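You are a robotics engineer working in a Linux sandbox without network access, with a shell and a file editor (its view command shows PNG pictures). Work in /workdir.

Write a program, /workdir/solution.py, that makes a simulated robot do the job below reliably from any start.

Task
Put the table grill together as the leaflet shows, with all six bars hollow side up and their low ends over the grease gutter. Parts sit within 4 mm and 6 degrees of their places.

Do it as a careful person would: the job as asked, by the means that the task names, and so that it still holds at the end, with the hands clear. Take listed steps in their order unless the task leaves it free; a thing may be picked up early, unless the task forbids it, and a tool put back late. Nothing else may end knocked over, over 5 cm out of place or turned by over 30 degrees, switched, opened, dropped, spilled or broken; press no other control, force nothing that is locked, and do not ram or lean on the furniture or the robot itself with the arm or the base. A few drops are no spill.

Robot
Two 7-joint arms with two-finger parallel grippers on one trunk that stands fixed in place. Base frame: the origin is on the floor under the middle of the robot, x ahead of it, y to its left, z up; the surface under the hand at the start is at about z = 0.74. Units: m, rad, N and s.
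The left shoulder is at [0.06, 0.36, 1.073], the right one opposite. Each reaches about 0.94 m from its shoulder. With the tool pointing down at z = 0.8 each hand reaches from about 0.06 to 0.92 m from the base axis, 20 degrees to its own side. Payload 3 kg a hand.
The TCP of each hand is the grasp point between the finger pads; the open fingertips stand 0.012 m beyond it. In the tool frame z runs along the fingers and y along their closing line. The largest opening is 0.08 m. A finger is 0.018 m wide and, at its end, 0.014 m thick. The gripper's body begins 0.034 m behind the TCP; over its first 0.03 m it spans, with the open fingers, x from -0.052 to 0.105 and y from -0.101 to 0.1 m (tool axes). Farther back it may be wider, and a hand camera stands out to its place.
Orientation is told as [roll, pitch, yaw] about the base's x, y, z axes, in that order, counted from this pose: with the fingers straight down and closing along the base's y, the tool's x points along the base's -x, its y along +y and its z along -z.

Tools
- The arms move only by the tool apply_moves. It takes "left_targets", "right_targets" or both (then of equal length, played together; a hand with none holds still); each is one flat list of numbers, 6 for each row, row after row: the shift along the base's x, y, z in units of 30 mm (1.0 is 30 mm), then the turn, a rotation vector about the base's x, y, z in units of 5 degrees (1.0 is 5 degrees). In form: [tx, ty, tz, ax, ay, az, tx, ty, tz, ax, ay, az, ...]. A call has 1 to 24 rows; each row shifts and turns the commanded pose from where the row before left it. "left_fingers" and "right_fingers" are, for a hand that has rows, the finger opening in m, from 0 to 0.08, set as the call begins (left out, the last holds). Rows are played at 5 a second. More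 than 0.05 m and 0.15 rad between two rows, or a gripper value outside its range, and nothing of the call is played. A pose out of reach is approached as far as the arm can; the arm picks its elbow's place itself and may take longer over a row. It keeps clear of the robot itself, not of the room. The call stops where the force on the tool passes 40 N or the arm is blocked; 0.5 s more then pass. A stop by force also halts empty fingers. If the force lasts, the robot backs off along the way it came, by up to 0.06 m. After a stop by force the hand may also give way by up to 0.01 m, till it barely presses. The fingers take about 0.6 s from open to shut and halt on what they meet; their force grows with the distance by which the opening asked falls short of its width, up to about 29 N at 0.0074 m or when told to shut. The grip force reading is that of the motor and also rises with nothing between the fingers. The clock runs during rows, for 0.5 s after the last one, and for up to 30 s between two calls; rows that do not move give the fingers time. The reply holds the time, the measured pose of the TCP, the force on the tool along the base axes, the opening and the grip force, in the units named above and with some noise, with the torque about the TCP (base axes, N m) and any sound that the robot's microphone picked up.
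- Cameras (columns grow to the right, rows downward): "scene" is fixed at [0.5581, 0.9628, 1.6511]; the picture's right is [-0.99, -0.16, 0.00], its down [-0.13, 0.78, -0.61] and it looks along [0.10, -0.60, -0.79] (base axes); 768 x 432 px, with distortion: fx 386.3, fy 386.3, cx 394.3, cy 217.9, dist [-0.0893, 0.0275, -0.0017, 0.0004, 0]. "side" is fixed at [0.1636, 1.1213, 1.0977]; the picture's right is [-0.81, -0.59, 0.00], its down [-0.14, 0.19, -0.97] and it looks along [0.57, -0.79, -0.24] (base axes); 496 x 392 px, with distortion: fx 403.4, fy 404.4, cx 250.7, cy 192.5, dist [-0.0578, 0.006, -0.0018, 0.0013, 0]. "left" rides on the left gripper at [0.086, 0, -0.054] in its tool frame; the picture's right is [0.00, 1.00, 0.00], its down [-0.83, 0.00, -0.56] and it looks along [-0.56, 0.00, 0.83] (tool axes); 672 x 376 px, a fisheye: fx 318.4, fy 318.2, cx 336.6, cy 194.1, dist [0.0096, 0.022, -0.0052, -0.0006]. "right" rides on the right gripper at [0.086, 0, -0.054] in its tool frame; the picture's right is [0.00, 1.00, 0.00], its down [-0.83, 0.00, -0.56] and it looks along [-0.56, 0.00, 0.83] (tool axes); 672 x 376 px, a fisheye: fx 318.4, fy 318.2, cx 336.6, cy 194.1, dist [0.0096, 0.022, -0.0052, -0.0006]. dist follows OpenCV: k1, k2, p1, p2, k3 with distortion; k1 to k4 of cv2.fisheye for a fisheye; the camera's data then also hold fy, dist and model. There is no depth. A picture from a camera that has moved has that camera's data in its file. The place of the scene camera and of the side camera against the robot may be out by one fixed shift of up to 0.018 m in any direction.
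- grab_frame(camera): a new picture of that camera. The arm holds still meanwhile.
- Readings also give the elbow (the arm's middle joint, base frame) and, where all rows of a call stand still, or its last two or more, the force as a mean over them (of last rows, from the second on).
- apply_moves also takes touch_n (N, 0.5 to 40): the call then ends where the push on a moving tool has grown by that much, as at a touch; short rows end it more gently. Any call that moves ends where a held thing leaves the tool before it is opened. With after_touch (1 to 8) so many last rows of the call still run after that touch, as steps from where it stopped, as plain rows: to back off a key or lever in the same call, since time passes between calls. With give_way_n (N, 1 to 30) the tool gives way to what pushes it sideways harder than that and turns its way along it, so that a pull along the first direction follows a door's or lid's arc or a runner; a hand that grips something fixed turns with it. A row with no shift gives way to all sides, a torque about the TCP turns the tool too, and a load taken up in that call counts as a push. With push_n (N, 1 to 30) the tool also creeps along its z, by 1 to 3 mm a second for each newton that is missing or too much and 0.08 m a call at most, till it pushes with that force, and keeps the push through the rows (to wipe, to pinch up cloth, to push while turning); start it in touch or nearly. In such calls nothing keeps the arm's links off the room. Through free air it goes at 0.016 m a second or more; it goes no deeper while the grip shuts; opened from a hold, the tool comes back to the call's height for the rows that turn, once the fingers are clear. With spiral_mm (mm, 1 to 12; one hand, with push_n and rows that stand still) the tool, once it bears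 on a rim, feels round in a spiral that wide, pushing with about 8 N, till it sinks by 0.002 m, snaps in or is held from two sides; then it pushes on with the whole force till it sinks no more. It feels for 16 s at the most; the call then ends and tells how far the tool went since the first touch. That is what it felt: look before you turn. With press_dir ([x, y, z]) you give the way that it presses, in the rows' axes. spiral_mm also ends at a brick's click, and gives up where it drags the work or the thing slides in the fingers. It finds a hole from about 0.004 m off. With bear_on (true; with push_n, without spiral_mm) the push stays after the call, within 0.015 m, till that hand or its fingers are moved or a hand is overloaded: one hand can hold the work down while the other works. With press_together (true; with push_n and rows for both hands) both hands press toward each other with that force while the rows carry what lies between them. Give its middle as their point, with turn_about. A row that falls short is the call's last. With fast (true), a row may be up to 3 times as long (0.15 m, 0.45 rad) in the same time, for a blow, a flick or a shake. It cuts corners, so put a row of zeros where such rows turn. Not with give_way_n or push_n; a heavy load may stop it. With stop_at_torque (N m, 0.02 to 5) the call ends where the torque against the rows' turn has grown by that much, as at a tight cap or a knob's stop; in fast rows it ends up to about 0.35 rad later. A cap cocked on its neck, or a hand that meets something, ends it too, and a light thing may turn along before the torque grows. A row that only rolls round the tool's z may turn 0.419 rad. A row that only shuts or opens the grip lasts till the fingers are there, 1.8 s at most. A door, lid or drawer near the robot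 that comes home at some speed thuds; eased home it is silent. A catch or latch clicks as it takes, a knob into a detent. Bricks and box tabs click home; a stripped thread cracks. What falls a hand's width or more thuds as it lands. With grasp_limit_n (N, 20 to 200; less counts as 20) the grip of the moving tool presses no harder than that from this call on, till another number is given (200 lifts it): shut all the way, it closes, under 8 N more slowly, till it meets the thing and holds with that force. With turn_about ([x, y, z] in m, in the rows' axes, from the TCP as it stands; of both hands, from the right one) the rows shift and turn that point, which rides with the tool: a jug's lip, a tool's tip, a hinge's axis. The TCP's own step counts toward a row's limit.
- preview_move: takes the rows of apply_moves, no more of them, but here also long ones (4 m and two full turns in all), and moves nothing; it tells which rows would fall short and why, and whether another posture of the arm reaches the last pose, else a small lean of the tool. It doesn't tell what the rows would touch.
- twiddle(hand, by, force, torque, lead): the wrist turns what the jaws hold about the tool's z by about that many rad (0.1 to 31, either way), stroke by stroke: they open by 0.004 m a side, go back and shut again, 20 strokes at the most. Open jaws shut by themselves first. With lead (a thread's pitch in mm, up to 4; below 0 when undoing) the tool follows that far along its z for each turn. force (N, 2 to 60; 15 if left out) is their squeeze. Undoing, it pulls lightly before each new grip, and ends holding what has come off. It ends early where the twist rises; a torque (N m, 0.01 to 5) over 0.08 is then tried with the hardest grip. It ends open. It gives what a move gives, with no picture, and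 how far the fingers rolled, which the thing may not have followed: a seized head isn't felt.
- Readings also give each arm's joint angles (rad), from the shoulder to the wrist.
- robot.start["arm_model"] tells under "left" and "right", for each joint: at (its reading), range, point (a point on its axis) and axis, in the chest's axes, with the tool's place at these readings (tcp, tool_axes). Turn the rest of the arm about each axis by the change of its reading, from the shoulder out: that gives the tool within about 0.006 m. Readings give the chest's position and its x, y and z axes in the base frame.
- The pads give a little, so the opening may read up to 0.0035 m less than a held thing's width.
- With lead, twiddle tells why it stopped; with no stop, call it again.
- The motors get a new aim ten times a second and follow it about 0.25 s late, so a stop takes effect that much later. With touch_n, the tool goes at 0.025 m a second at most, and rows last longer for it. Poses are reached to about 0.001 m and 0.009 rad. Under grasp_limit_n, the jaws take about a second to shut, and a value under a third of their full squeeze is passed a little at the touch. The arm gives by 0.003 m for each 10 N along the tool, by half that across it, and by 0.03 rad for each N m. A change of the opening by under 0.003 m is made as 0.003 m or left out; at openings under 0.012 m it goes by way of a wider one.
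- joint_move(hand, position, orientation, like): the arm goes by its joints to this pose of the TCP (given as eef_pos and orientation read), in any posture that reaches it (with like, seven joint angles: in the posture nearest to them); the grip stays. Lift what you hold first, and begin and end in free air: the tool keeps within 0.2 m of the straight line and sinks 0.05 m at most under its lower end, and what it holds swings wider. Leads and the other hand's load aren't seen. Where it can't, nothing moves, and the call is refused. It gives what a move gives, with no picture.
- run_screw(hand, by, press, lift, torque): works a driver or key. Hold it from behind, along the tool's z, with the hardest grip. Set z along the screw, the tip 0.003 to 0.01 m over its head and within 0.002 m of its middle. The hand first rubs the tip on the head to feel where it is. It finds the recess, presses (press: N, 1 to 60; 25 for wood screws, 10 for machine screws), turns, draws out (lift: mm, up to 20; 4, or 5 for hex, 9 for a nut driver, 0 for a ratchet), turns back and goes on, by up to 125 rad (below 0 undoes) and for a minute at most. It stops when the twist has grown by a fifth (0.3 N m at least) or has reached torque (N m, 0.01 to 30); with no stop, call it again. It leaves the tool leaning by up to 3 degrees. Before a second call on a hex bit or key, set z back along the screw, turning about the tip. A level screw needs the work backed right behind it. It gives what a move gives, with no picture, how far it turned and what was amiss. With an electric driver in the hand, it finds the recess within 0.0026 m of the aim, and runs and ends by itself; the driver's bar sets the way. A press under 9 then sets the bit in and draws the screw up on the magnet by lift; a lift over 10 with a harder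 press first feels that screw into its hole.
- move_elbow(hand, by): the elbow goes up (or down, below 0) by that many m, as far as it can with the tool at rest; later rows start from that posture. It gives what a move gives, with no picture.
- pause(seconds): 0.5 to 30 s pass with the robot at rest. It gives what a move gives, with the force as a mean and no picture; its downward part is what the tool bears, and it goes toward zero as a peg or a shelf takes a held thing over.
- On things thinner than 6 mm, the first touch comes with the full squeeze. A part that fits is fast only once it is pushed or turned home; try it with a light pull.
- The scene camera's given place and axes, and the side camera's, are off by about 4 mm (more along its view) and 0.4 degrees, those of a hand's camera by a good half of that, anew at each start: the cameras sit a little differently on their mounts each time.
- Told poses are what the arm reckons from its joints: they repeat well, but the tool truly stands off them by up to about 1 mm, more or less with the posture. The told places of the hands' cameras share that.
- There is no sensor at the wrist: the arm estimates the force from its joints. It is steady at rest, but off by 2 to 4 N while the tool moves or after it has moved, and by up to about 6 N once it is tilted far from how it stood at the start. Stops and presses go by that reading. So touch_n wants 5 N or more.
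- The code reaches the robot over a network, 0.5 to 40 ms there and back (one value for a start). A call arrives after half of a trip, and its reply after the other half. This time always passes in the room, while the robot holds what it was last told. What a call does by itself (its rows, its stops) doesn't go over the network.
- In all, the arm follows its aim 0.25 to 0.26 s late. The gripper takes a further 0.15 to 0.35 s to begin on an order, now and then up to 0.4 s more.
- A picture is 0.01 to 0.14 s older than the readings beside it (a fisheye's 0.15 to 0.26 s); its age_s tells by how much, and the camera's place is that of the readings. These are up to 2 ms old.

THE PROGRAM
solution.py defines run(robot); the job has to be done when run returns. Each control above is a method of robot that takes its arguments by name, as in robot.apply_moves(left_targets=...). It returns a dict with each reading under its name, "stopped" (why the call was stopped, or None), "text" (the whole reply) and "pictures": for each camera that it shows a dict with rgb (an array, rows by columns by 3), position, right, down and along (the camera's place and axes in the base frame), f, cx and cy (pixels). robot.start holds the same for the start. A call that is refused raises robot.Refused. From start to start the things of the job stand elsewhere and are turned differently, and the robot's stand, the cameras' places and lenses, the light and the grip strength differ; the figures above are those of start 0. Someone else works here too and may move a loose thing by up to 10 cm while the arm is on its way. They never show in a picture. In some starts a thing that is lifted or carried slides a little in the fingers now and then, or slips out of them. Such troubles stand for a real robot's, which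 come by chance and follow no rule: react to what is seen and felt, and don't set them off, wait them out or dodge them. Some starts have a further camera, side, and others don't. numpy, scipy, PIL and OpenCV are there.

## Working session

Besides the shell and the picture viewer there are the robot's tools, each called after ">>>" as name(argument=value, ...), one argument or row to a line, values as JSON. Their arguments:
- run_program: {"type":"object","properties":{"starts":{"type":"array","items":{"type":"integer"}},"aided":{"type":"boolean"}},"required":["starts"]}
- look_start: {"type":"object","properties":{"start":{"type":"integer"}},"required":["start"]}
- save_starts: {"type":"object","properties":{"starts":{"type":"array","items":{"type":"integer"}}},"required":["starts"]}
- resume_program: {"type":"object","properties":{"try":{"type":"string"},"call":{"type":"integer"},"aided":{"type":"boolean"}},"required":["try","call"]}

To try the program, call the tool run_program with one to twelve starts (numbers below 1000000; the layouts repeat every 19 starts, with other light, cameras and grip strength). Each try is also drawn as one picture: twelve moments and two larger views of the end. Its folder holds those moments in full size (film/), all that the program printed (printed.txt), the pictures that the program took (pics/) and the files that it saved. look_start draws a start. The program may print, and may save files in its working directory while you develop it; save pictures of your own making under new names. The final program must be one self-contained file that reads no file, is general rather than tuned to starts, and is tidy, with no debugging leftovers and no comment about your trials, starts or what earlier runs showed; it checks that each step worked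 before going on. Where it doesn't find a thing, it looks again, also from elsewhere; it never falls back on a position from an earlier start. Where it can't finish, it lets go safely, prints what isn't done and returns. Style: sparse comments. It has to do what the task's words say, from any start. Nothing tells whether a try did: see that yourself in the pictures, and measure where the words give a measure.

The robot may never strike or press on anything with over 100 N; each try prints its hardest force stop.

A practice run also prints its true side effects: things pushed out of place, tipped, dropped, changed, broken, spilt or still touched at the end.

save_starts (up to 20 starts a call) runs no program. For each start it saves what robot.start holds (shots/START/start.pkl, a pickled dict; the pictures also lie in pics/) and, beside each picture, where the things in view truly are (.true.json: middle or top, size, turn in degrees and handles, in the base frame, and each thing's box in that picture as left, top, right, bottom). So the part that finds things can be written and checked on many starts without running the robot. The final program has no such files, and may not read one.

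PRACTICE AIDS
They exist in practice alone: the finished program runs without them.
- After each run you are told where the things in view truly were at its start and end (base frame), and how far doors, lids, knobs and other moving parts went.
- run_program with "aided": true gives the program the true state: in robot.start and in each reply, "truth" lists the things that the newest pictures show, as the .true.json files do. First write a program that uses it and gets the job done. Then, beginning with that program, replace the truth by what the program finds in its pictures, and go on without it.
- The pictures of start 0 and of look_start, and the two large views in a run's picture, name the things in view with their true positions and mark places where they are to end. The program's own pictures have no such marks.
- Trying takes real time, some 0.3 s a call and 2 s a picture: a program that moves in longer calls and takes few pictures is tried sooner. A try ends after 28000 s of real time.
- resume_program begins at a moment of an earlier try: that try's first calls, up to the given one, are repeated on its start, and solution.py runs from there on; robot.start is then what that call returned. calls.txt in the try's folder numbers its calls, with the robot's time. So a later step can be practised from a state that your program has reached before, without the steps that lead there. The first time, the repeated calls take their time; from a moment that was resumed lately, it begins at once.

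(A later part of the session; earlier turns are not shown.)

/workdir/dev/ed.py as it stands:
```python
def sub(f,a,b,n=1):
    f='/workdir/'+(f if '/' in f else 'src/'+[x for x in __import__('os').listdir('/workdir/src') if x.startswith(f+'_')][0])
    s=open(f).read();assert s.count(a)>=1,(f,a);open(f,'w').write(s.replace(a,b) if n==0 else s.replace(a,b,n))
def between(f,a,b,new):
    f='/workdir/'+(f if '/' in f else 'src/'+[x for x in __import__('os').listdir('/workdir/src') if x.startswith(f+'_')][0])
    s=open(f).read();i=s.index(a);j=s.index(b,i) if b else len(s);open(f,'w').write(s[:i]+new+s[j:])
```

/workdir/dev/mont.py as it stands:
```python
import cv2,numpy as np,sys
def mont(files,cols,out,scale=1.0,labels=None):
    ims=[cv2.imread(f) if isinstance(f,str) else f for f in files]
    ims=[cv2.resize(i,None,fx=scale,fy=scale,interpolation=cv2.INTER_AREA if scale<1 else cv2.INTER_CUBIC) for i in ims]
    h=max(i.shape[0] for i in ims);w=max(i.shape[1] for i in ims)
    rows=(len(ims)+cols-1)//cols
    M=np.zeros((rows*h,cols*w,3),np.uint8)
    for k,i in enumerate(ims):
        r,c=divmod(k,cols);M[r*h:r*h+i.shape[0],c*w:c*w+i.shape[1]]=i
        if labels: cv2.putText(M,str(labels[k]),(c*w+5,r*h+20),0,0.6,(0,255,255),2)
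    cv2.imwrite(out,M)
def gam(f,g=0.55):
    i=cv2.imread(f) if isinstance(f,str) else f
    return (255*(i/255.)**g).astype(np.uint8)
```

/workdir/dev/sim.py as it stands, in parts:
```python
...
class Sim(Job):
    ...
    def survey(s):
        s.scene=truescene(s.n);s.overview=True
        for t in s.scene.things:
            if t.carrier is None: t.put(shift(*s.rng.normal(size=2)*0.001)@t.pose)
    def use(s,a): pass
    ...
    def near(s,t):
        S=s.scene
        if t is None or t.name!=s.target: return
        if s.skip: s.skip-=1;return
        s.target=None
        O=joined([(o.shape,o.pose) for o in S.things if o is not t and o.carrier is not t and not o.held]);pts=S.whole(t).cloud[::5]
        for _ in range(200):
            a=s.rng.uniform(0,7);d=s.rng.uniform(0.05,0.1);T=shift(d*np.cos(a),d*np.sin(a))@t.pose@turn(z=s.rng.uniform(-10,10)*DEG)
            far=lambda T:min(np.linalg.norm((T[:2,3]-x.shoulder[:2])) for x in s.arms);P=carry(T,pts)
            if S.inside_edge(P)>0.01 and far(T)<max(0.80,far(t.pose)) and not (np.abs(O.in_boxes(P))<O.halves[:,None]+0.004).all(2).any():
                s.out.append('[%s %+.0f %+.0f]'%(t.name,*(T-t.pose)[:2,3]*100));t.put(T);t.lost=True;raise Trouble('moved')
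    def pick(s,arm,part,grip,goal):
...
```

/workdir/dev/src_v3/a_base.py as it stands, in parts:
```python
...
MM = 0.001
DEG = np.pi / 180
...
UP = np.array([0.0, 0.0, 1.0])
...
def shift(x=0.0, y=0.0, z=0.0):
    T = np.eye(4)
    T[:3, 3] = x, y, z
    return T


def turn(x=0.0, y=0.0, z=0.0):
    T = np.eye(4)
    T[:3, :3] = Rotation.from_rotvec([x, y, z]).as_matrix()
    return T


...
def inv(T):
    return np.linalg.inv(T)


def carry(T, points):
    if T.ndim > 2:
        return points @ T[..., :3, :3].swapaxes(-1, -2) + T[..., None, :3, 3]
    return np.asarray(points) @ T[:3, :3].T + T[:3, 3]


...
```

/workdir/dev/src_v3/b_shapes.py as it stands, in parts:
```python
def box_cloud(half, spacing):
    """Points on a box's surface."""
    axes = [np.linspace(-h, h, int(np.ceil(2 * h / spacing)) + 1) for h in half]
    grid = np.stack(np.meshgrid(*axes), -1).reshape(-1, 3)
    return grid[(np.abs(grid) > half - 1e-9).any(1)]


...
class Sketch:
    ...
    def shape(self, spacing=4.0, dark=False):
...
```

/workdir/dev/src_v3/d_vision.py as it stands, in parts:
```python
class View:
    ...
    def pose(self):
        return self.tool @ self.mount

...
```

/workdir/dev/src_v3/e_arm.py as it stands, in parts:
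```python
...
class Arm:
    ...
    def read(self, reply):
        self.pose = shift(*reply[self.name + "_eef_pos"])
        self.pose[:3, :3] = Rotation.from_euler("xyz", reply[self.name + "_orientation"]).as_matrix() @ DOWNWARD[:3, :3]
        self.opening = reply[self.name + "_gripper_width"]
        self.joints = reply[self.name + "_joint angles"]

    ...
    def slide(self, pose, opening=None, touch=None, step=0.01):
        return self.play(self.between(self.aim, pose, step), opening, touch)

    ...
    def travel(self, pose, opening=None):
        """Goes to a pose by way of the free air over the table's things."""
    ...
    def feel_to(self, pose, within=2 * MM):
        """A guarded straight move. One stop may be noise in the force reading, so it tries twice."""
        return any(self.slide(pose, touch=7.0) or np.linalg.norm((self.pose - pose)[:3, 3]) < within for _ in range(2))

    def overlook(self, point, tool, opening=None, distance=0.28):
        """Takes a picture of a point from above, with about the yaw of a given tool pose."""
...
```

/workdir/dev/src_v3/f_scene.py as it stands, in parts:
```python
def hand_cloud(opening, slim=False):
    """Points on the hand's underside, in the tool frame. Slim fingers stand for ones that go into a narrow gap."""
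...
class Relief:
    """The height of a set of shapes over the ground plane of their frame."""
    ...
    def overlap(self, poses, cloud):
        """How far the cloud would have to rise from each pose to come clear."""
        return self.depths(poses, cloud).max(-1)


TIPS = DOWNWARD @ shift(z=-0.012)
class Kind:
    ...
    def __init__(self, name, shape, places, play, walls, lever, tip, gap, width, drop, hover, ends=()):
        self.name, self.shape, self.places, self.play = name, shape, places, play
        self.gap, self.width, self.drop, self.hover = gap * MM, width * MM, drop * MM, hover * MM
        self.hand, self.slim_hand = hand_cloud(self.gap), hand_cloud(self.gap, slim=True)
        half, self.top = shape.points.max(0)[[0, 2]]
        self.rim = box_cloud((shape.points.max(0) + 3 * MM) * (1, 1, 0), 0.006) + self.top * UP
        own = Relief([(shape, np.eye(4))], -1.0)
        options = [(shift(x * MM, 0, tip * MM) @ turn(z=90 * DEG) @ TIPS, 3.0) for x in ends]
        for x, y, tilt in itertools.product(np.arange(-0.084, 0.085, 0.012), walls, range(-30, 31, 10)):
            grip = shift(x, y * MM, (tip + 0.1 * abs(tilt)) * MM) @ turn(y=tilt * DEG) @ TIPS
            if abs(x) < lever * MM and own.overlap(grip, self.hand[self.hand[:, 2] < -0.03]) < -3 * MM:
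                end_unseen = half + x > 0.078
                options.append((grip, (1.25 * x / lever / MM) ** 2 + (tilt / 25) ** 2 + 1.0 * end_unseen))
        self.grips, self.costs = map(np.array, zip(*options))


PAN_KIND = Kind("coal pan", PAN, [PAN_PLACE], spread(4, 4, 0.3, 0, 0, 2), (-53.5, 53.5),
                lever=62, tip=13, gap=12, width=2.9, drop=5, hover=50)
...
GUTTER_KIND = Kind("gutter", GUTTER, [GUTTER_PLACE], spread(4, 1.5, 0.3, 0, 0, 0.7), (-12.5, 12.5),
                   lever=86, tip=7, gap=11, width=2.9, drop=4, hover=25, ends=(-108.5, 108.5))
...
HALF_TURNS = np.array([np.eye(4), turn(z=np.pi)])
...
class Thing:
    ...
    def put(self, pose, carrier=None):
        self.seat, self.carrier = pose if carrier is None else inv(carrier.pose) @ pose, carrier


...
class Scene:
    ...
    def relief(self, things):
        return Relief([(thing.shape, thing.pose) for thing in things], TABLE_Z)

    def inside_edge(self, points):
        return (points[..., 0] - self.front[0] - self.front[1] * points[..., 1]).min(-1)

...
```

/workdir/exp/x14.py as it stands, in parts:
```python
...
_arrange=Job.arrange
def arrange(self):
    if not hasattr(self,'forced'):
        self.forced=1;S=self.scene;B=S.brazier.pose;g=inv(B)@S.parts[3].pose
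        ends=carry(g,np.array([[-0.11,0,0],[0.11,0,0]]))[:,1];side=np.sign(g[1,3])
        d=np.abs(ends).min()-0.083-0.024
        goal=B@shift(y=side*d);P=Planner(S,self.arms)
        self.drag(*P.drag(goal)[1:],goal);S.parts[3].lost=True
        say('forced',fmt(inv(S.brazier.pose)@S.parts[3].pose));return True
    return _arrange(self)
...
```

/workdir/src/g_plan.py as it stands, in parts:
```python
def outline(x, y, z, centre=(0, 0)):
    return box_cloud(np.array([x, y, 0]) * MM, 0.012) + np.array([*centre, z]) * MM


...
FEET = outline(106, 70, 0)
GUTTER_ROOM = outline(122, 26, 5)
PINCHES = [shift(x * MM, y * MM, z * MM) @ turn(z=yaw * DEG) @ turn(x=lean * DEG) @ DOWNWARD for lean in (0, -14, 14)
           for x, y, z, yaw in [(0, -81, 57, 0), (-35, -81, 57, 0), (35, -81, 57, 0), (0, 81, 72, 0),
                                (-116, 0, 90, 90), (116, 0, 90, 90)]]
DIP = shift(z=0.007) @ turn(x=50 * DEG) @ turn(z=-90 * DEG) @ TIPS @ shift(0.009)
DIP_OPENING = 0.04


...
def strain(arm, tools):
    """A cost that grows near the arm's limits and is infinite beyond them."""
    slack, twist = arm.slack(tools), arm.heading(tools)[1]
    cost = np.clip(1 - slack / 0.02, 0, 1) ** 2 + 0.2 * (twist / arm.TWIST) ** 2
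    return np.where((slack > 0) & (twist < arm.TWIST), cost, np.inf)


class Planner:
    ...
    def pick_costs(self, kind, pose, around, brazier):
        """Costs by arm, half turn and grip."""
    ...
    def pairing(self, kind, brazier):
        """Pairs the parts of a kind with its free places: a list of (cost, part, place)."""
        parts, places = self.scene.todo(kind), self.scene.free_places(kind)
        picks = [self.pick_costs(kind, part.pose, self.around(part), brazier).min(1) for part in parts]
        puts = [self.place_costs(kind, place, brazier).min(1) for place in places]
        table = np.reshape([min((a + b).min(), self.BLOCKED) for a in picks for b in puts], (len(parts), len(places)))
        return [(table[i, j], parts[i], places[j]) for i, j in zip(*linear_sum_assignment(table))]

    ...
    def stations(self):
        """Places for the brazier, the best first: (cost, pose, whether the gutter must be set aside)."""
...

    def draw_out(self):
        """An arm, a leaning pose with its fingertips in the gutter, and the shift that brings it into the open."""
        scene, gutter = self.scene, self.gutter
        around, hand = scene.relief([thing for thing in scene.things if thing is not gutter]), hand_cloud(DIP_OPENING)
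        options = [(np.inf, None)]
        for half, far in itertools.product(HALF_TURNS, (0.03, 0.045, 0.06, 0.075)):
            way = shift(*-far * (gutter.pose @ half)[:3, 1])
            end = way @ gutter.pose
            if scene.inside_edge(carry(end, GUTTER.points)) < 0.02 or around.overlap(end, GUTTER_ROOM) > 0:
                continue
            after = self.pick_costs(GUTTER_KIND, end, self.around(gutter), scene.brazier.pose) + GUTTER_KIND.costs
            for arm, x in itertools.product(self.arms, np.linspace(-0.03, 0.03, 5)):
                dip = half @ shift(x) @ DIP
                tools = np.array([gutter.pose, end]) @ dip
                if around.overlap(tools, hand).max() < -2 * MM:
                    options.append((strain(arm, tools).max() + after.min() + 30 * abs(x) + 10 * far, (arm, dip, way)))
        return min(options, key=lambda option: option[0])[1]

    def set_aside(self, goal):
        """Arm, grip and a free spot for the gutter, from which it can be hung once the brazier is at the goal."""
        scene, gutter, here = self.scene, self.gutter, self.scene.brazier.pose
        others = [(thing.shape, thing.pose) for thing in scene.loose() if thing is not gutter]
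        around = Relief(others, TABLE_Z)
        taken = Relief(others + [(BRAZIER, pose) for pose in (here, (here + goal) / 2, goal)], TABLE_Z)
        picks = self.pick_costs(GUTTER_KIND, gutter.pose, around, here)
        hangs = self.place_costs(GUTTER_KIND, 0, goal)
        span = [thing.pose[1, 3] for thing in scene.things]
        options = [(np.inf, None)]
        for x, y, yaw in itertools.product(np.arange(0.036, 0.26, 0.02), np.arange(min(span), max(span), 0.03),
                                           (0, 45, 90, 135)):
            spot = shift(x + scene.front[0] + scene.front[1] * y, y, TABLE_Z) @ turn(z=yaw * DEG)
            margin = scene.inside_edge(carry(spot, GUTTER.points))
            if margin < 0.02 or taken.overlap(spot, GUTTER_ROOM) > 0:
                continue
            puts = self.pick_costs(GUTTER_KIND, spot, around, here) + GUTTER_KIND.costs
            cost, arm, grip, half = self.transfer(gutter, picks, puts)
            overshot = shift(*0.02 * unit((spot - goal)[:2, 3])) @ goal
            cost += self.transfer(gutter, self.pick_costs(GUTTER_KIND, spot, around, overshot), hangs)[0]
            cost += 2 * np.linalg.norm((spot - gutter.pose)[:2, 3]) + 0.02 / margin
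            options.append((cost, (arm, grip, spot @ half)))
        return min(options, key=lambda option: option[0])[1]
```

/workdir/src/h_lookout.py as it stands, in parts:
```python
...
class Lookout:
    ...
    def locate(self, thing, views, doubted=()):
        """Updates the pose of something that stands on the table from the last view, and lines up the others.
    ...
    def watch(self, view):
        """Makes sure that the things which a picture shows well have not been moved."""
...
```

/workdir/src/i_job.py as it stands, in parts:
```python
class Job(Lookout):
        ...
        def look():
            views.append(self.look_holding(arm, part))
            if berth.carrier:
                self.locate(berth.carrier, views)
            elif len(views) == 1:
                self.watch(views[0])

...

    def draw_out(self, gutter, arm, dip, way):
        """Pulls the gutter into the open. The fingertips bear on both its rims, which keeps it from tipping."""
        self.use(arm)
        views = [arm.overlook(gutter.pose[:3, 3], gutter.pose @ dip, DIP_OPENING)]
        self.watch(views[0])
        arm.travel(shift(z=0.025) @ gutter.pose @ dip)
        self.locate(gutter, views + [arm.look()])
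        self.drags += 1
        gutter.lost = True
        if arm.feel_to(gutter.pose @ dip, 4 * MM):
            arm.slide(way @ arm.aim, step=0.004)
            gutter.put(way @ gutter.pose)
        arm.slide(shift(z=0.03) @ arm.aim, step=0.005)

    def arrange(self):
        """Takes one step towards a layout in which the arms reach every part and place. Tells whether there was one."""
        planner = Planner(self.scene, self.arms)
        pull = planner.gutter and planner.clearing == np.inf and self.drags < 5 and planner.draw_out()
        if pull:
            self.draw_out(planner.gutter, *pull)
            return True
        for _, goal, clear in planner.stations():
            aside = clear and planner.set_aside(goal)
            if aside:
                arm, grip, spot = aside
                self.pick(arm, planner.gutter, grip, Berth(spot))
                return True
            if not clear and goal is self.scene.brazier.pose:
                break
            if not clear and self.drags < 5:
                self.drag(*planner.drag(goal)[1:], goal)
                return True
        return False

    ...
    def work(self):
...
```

View /workdir/runs/054_start335/film.png

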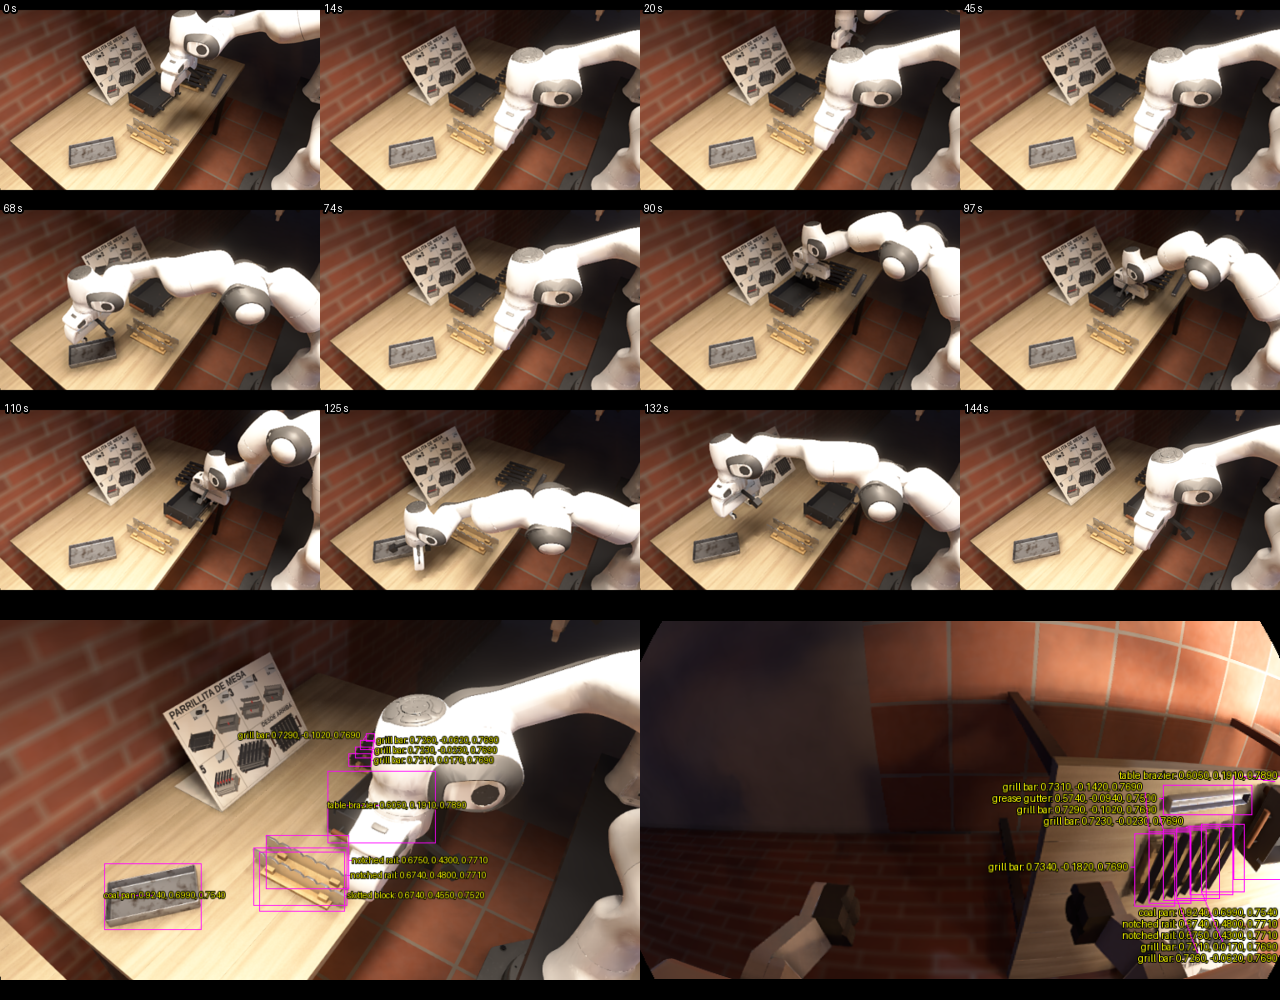

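```bash
cd /workdir/dev && python3 - <<'E'
s=open('sim.py').read()
s=s.replace("and far(T)<max(0.80,far(t.pose)) and","and S.inside_edge(P[:,None]).max()<0.5 and")
s=s.replace("s.out.append('[%s %+.0f %+.0f]'%(t.name,*(T-t.pose)[:2,3]*100))","s.out.append('[%s %+.0f %+.0f r%.0f]'%(t.name,*(T-t.pose)[:2,3]*100,far(T)*100))")
open('sim.py','w').write(s)
E
(OMP_NUM_THREADS=1 timeout 570 python3 sim.py "coal pan" 1,2,3 > s_pan.txt 2>&1 & OMP_NUM_THREADS=1 timeout 570 python3 sim.py brazier 1,2,3 > s_bra.txt 2>&1; wait); wc -l s_pan.txt s_bra.txt; grep -h -E "FAIL|Trace" s_pan.txt s_bra.txt | cut -c1-170; python3 -c "
from mont import *
P='../runs/054_start332/pics/';n=['151_left','159_left','161_left','163_left']
mont([gam(P+x+'.png',0.8) for x in n],2,'m1.png',0.9,n)"
```

```text
  50 s_pan.txt
  45 s_bra.txt
  95 total
coal pan:14:1 FAIL no arm can take a coal pan to its place [coal pan +8 +1 r85] 8s
```

View /workdir/dev/m1.png

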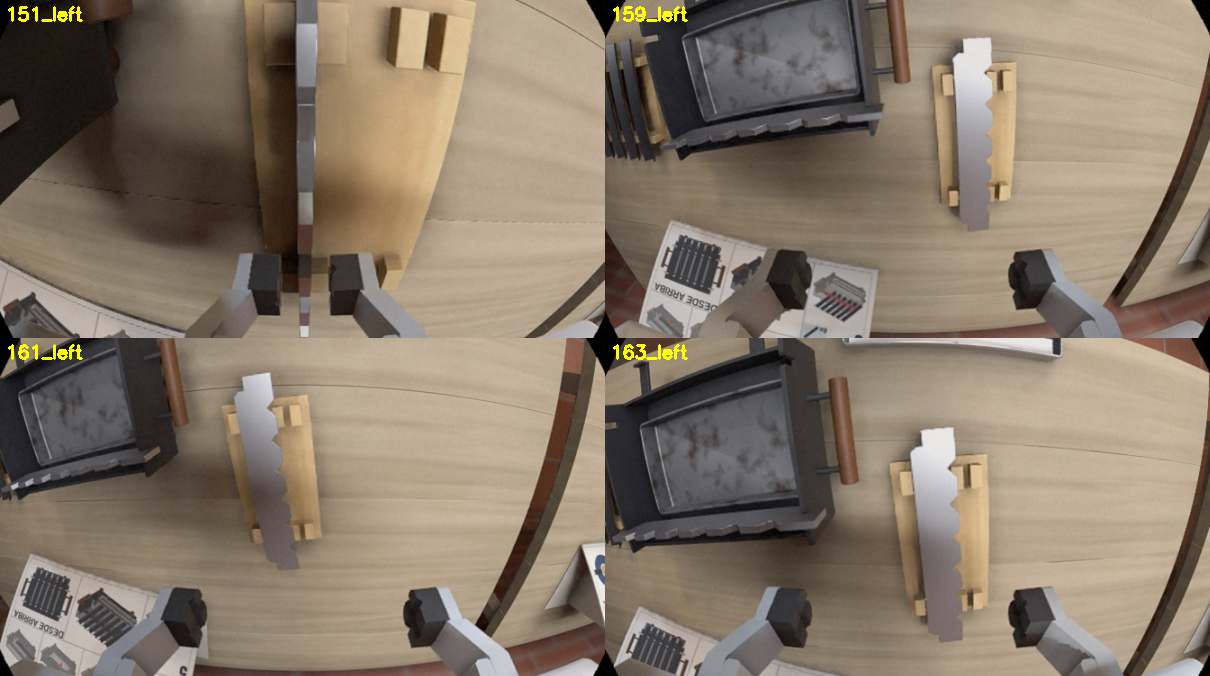

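```bash
cd /workdir && cp -r src dev/src_v4 && python3 - <<'E'
import sys;sys.path.insert(0,'dev')
from ed import *
sub('g','''DIP = shift(z=0.007) @ turn(x=50 * DEG) @ turn(z=-90 * DEG) @ TIPS @ shift(0.009)
DIP_OPENING = 0.04
''','''DIP = turn(x=50 * DEG) @ turn(z=-90 * DEG) @ TIPS @ shift(0.009)
DIP_OPENING = 0.04
# Where fingertips go into a tray, to pull it along -y.
DIPS = {GUTTER_KIND: [shift(x, 0, 0.007) for x in np.linspace(-0.03, 0.03, 5)],
        PAN_KIND: [shift(0, -0.03, 0.012), turn(z=90 * DEG) @ shift(0, -0.077, 0.012)]}
''')
between('g','    def draw_out(self):','    def set_aside(self, goal):','''    def stranded(self, goal):
        """The trays that cannot be taken from where they lie, with the brazier at the goal."""
        trays = [pan for cost, pan, _ in self.pairing(PAN_KIND, goal) if cost >= self.BLOCKED and not pan.carrier]
        return trays + [self.gutter] if self.gutter and self.clearing == np.inf else trays

    def draw_out(self, tray):
        """An arm, a leaning pose with its fingertips in the tray, and the shift that brings it within reach."""
        scene, kind = self.scene, tray.kind
        around, hand = scene.relief([thing for thing in scene.things if thing is not tray]), hand_cloud(DIP_OPENING)
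        options = [(np.inf, None)]
        for half, spot, far in itertools.product(HALF_TURNS, DIPS[kind], (0.03, 0.045, 0.06, 0.075, 0.1)):
            way, dip = shift(*-far * (tray.pose @ half @ spot)[:3, 1]), half @ spot @ DIP
            track = np.linspace(tray.pose, way @ tray.pose, 4)
            end, tools = track[-1], track @ dip
            if (scene.inside_edge(carry(end, kind.rim)) < 0.017 or around.overlap(end, kind.room) > 0
                    or around.overlap(tools, hand).max() > -2 * MM):
                continue
            after = self.pick_costs(kind, end, self.around(tray), scene.brazier.pose) + kind.costs
            cost = after.min() + 6 * np.isinf(after).mean() + 30 * abs(spot[0, 3]) * (kind is GUTTER_KIND) + 10 * far
            options += [(cost + strain(arm, tools).max(), (arm, dip, way)) for arm in self.arms]
        return min(options, key=lambda option: option[0])[1]

''')
sub('g','30 * abs(spot[0, 3]) * (kind is GUTTER_KIND) + 10 * far','30 * abs((inv(spot))[0, 3]) + 10 * far'.replace('(inv(spot))','inv(spot)'))
sub('g','GUTTER_ROOM = outline(122, 26, 5)\n','')
sub('g','taken.overlap(spot, GUTTER_ROOM)','taken.overlap(spot, GUTTER_KIND.room)')
import glob
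f=[f for f in glob.glob('src/*.py') if 'self.rim = ' in open(f).read()][0][4]
sub(f,'''        own = Relief([(shape''','''        self.room = box_cloud((shape.points.max(0) + 12 * MM) * (1, 1, 0), 0.012) + 5 * MM * UP
        own = Relief([(shape''')
between('i','    def draw_out(self, gutter','    def arrange(self):','''    def draw_out(self, tray, arm, dip, way):
        """Pulls a tray within reach. In the gutter the fingertips bear on both rims, which keeps it from tipping."""
        self.use(arm)
        views = [arm.overlook(tray.pose[:3, 3], tray.pose @ dip, DIP_OPENING)]
        self.watch(views[0])
        arm.travel(shift(z=0.028) @ tray.pose @ dip)
        self.locate(tray, views + [arm.look()])
        self.drags += 1
        tray.lost = True
        if arm.feel_to(tray.pose @ dip, 4 * MM):
            arm.slide(way @ arm.aim, step=0.004)
            tray.put(way @ tray.pose)
        arm.slide(shift(z=0.03) @ arm.aim, step=0.005)

''')
sub('i','''        pull = planner.gutter and planner.clearing == np.inf and self.drags < 5 and planner.draw_out()
        if pull:
            self.draw_out(planner.gutter, *pull)
            return True
        for _, goal, clear in planner.stations():
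''','''        stations = planner.stations()
        for tray in planner.stranded(stations[0][1]):
            pull = self.drags < 5 and planner.draw_out(tray)
            if pull:
                self.draw_out(tray, *pull)
                return True
        for _, goal, clear in stations:
''')
E
cat dev/ed.py; dev/build.sh; cd dev; cat > t56.py <<'E'
from sim import *
j=Sim(12,1,None);j.survey();S=j.scene
S.brazier.put(shift(-0.198,-0.038)@S.brazier.pose);S.parts[0].put(shift(0.078,0.025)@S.parts[0].pose);j.work();sys.stdout.write(str(j.out)+'\n')
E
OMP_NUM_THREADS=1 python3 sim.py "coal pan:14:1" gutter:14:1 gutter:3:2 gutter:13:2 gutter:16:2 > s1.txt 2>&1 & OMP_NUM_THREADS=1 python3 sim.py gutter:6:3 gutter:5:4 gutter:6:5 gutter:16:5;OMP_NUM_THREADS=1 python3 t56.py ; wait; cat s1.txt; sed -n '/^class Plan:/,$p' ../src/d_vision.py
```

```text
def sub(f,a,b,n=1):
    f='/workdir/'+(f if '/' in f else 'src/'+[x for x in __import__('os').listdir('/workdir/src') if x.startswith(f+'_')][0])
    s=open(f).read();assert s.count(a)>=1,(f,a);open(f,'w').write(s.replace(a,b) if n==0 else s.replace(a,b,n))
def between(f,a,b,new):
    f='/workdir/'+(f if '/' in f else 'src/'+[x for x in __import__('os').listdir('/workdir/src') if x.startswith(f+'_')][0])
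    s=open(f).read();i=s.index(a);j=s.index(b,i) if b else len(s);open(f,'w').write(s[:i]+new+s[j:])
1536 solution.py
gutter:6:3 ok [gutter +7 +2 r65] pullR(-10,-1) dragL(-4,-2) c0L r1L r0L g0L 16s
gutter:5:4 ok [gutter +9 -1 r76] pullR(-10,2) g-R dragL(-18,4) c0L r0L r1L g0R 21s
gutter:6:5 ok [gutter +6 +4 r64] pullL(-7,-2) g-L dragL(-18,-0) c0L r1L r0L g0L 17s
gutter:16:5 ok [gutter +7 +2 r65] pullL(-10,-3) dragL(-4,-2) c0L r1L r0L g0L 13s
['pullL(-5,-6)', 'c0L', 'r0L', 'r1L', 'g0R']
coal pan:14:1 ok [coal pan +8 +1 r85] pullL(-3,-1) c0L r1L r0L g0R 8s
gutter:14:1 ok c0L r1L r0L [gutter +8 +1 r61] pullR(-6,1) g0R 9s
gutter:3:2 ok [gutter +6 +6 r63] pullR(-7,0) g-L dragL(-10,-2) c0L r1L r0L g0R 18s
gutter:13:2 ok dragL(-8,-2) c0L r1L r0L [gutter +5 -6 r62] pullR(-6,0) g0R 11s
gutter:16:2 ok [gutter +8 +2 r66] pullL(-10,-3) dragL(-4,-0) c0L r1L r0L g0L 12s
class Plan:
    """Maps of edge directions on level planes over the table, in which shapes are searched for."""

    CELL = 0.003
    BINS = 12

    def __init__(self, views, low=(0.40, -0.60), high=(1.10, 0.95)):
        self.views, self.low = views, np.array(low)
        self.size = ((np.array(high) - low) / self.CELL).astype(int)
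        self.maps = {}

    def level(self, z):
        if z not in self.maps:
            x, y = (self.low[i] + (np.arange(2 * self.size[i]) - 0.5) * self.CELL / 2 for i in (0, 1))
            grid = np.stack(np.broadcast_arrays(x[:, None], y[None], z), -1)
            total, seen = np.zeros((self.BINS, *self.size), np.float32), np.zeros(self.size, np.float32)
            for view in self.views:
                pixels = view.project(grid)
                flat = cv2.GaussianBlur(view.sample(pixels), (0, 0), 0.6)
                gx, gy = (cv2.Sobel(flat, cv2.CV_32F, *d) / 8 for d in ((0, 1), (1, 0)))
                xx, yy, xy = (cv2.blur((a * b).sum(2), (2, 2)) for a, b in ((gx, gx), (gy, gy), (gx, gy)))
                contrast = ((xx - yy) ** 2 + 4 * xy ** 2) ** 0.25 / (np.linalg.norm(flat, axis=2) + 40)
                merit, double = np.sqrt(np.clip((contrast - 0.015) / 0.1, 0, 1)), np.arctan2(2 * xy, xx - yy)
                coarse = grid[::8, ::8]
                shown = view.sees(coarse.reshape(-1, 3)).reshape(coarse.shape[:2])
                trust = shown * (view.eye[2] - z) ** 2 / ((coarse - view.eye) ** 2).sum(2) ** 2
                trust = cv2.resize(cv2.erode(trust.astype(np.float32), None), tuple(self.size[::-1]))
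                for k in range(self.BINS):
                    agree = np.clip((np.cos(double - 2 * np.pi * k / self.BINS) - 0.6) / 0.3, 0, 1)
                    total[k] += trust * cv2.dilate(merit * agree, np.ones((4, 4)))[1::2, 1::2]
                seen += trust
            self.maps[z] = np.pad(total / (seen + 0.1), ((0, 0), (70, 70), (70, 70)))
        return self.maps[z]

    def candidates(self, shape, rest, count, allowed):
        """Likely poses of a shape that lies in the rest pose, shifted and turned on the table."""
        points, tangents = carry(rest, shape.points), shape.tangents @ rest[:3, :3].T
        rising = np.maximum(shape.n1 @ rest[2, :3], shape.n2 @ rest[2, :3])
        top = (rising > 0.5) & (np.abs(tangents[:, 2]) < 0.3) & (points[:, 2] > (points[:, 2].max() + TABLE_Z) / 2)
        chosen = np.flatnonzero(top)
        chosen = chosen[np.linspace(0, len(chosen) - 1, min(len(chosen), 110)).astype(int)]
        maps = [self.level(round(float(z) / 0.004) * 0.004) for z in points[chosen, 2]]
        normals = np.arctan2(tangents[chosen, 0], -tangents[chosen, 1])
        best, best_yaw = np.zeros(self.size, np.float32), np.zeros(self.size, np.float32)
        for yaw in np.arange(0, 2 * np.pi, 3 * DEG):
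            cells = np.round(carry(turn(z=yaw), points[chosen])[:, :2] / self.CELL).astype(int) + 70
            bins = np.round((normals + yaw) / np.pi * self.BINS).astype(int) % self.BINS
            score = np.zeros(self.size, np.float32)
            for level, k, (i, j) in zip(maps, bins, cells):
                score += level[k, i:i + self.size[0], j:j + self.size[1]]
            best_yaw[score > best] = yaw
            np.maximum(best, score, out=best)
        poses = []
        peaks = np.argwhere((best == cv2.dilate(best, np.ones((7, 7)))) & (best > 0.25 * len(chosen)))
        for cell in peaks[np.argsort(-best[tuple(peaks.T)])][:300]:
            pose = shift(*(self.low + cell * self.CELL)) @ turn(z=float(best_yaw[tuple(cell)])) @ rest
            if len(poses) < count and allowed(pose):
                poses.append(pose)
        return poses


def table_front(views):
    """The table's front edge as (x at y = 0, slope), from the step in hue between floor and table."""
    x, y = np.arange(0.36, 0.80, 0.002), np.linspace(-0.3, 0.7, 41)
    slopes = np.linspace(-0.2, 0.2, 41)
    score = np.zeros((len(slopes), len(x)))
    for view, (i, slope) in itertools.product(views, enumerate(slopes)):
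        grid = np.stack(np.broadcast_arrays(x[:, None] + slope * y, y, TABLE_Z - 0.035), -1)
        pixels = view.project(grid)
        colour = view.sample(pixels) + 8
        step = gaussian_filter1d(np.log(colour[..., 1] / colour[..., 0]), 2.0, axis=0, order=1)
        score[i] += (np.clip(step, -0.03, 0.03) * view.inside(pixels, 12)).sum(1)
    i, j = np.unravel_index(score.argmax(), score.shape)
    return x[j], slopes[i]
```

```bash
cd /workdir; ls; ls src dev exp; wc -l src/*; cat dev/build.sh; cat dev/ed.py
```

```text
dev
exp
pics
runs
shots
solution.py
src
start0
dev:
build.sh
cal_ref.pkl
cam.py
cases_b.pkl
cases_br.pkl
crop.py
ctx.sh
e1.py
ed.py
end037.txt
end042.txt
end050.txt
ends037.png
final_v1.py
final_v2.py
final_v3.py
final_v4.py
fitdims.py
grade.py
grade2.py
grips.py
leaf.npy
lib.py
m1.png
m2.png
mkcases.py
mkresume.py
mont.py
o.txt
o1.txt
o2.txt
o3.txt
overview.py
overview.txt
rect.py
s1.txt
s_bra.txt
s_gut.txt
s_none.txt
s_pan.txt
show.py
sim.py
src_old
src_v3
src_v4
t1.py
t10.py
t11.py
t12.py
t13.py
t14.py
t15.py
t16.py
t17.py
t18.py
t19.py
t2.py
t20.py
t21.py
t22.py
t23.py
t24.py
t25.py
t26.py
t27.py
t28.py
t29.py
t3.py
t30.py
t31.py
t32.py
t33.py
t34.py
t35.py
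t36.py
t37.py
t4.py
t40.py
t41.py
t42.py
t43.py
t44.py
t45.py
t46.py
t47.py
t48.py
t49.py
t5.py
t50.py
t51.py
t52.py
t53.py
t54.py
t55.py
t56.py
t6.py
t7.py
t8.py
t9.py
topmap.py
xlib.py

exp:
common.py
e1.py
raw1.py
state.py
trace.py
x1.py
x10.py
x11.py
x12.py
x13.py
x14.py
x15.py
x2.py
x9.py

src:
a_base.py
b_shapes.py
c_parts.py
d_vision.py
e_arm.py
f_scene.py
g_plan.py
h_lookout.py
i_job.py
   55 src/a_base.py
   89 src/b_shapes.py
  127 src/c_parts.py
  274 src/d_vision.py
  133 src/e_arm.py
  199 src/f_scene.py
  259 src/g_plan.py
  130 src/h_lookout.py
  260 src/i_job.py
 1526 total
#!/bin/bash
# usage: build.sh [extra files...]
cd /workdir
python3 - "$@" <<'P'
import sys,glob
parts=[open(f).read().strip('\n') for f in sorted(glob.glob('/workdir/src/[a-z]_*.py'))+sys.argv[1:]]
open('/workdir/solution.py','w').write('\n\n\n'.join(parts)+'\n')
P
python3 -m py_compile solution.py; rm -rf __pycache__; wc -l solution.py
def sub(f,a,b,n=1):
    f='/workdir/'+(f if '/' in f else 'src/'+[x for x in __import__('os').listdir('/workdir/src') if x.startswith(f+'_')][0])
    s=open(f).read();assert s.count(a)>=1,(f,a);open(f,'w').write(s.replace(a,b) if n==0 else s.replace(a,b,n))
def between(f,a,b,new):
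    f='/workdir/'+(f if '/' in f else 'src/'+[x for x in __import__('os').listdir('/workdir/src') if x.startswith(f+'_')][0])
    s=open(f).read();i=s.index(a);j=s.index(b,i) if b else len(s);open(f,'w').write(s[:i]+new+s[j:])
```

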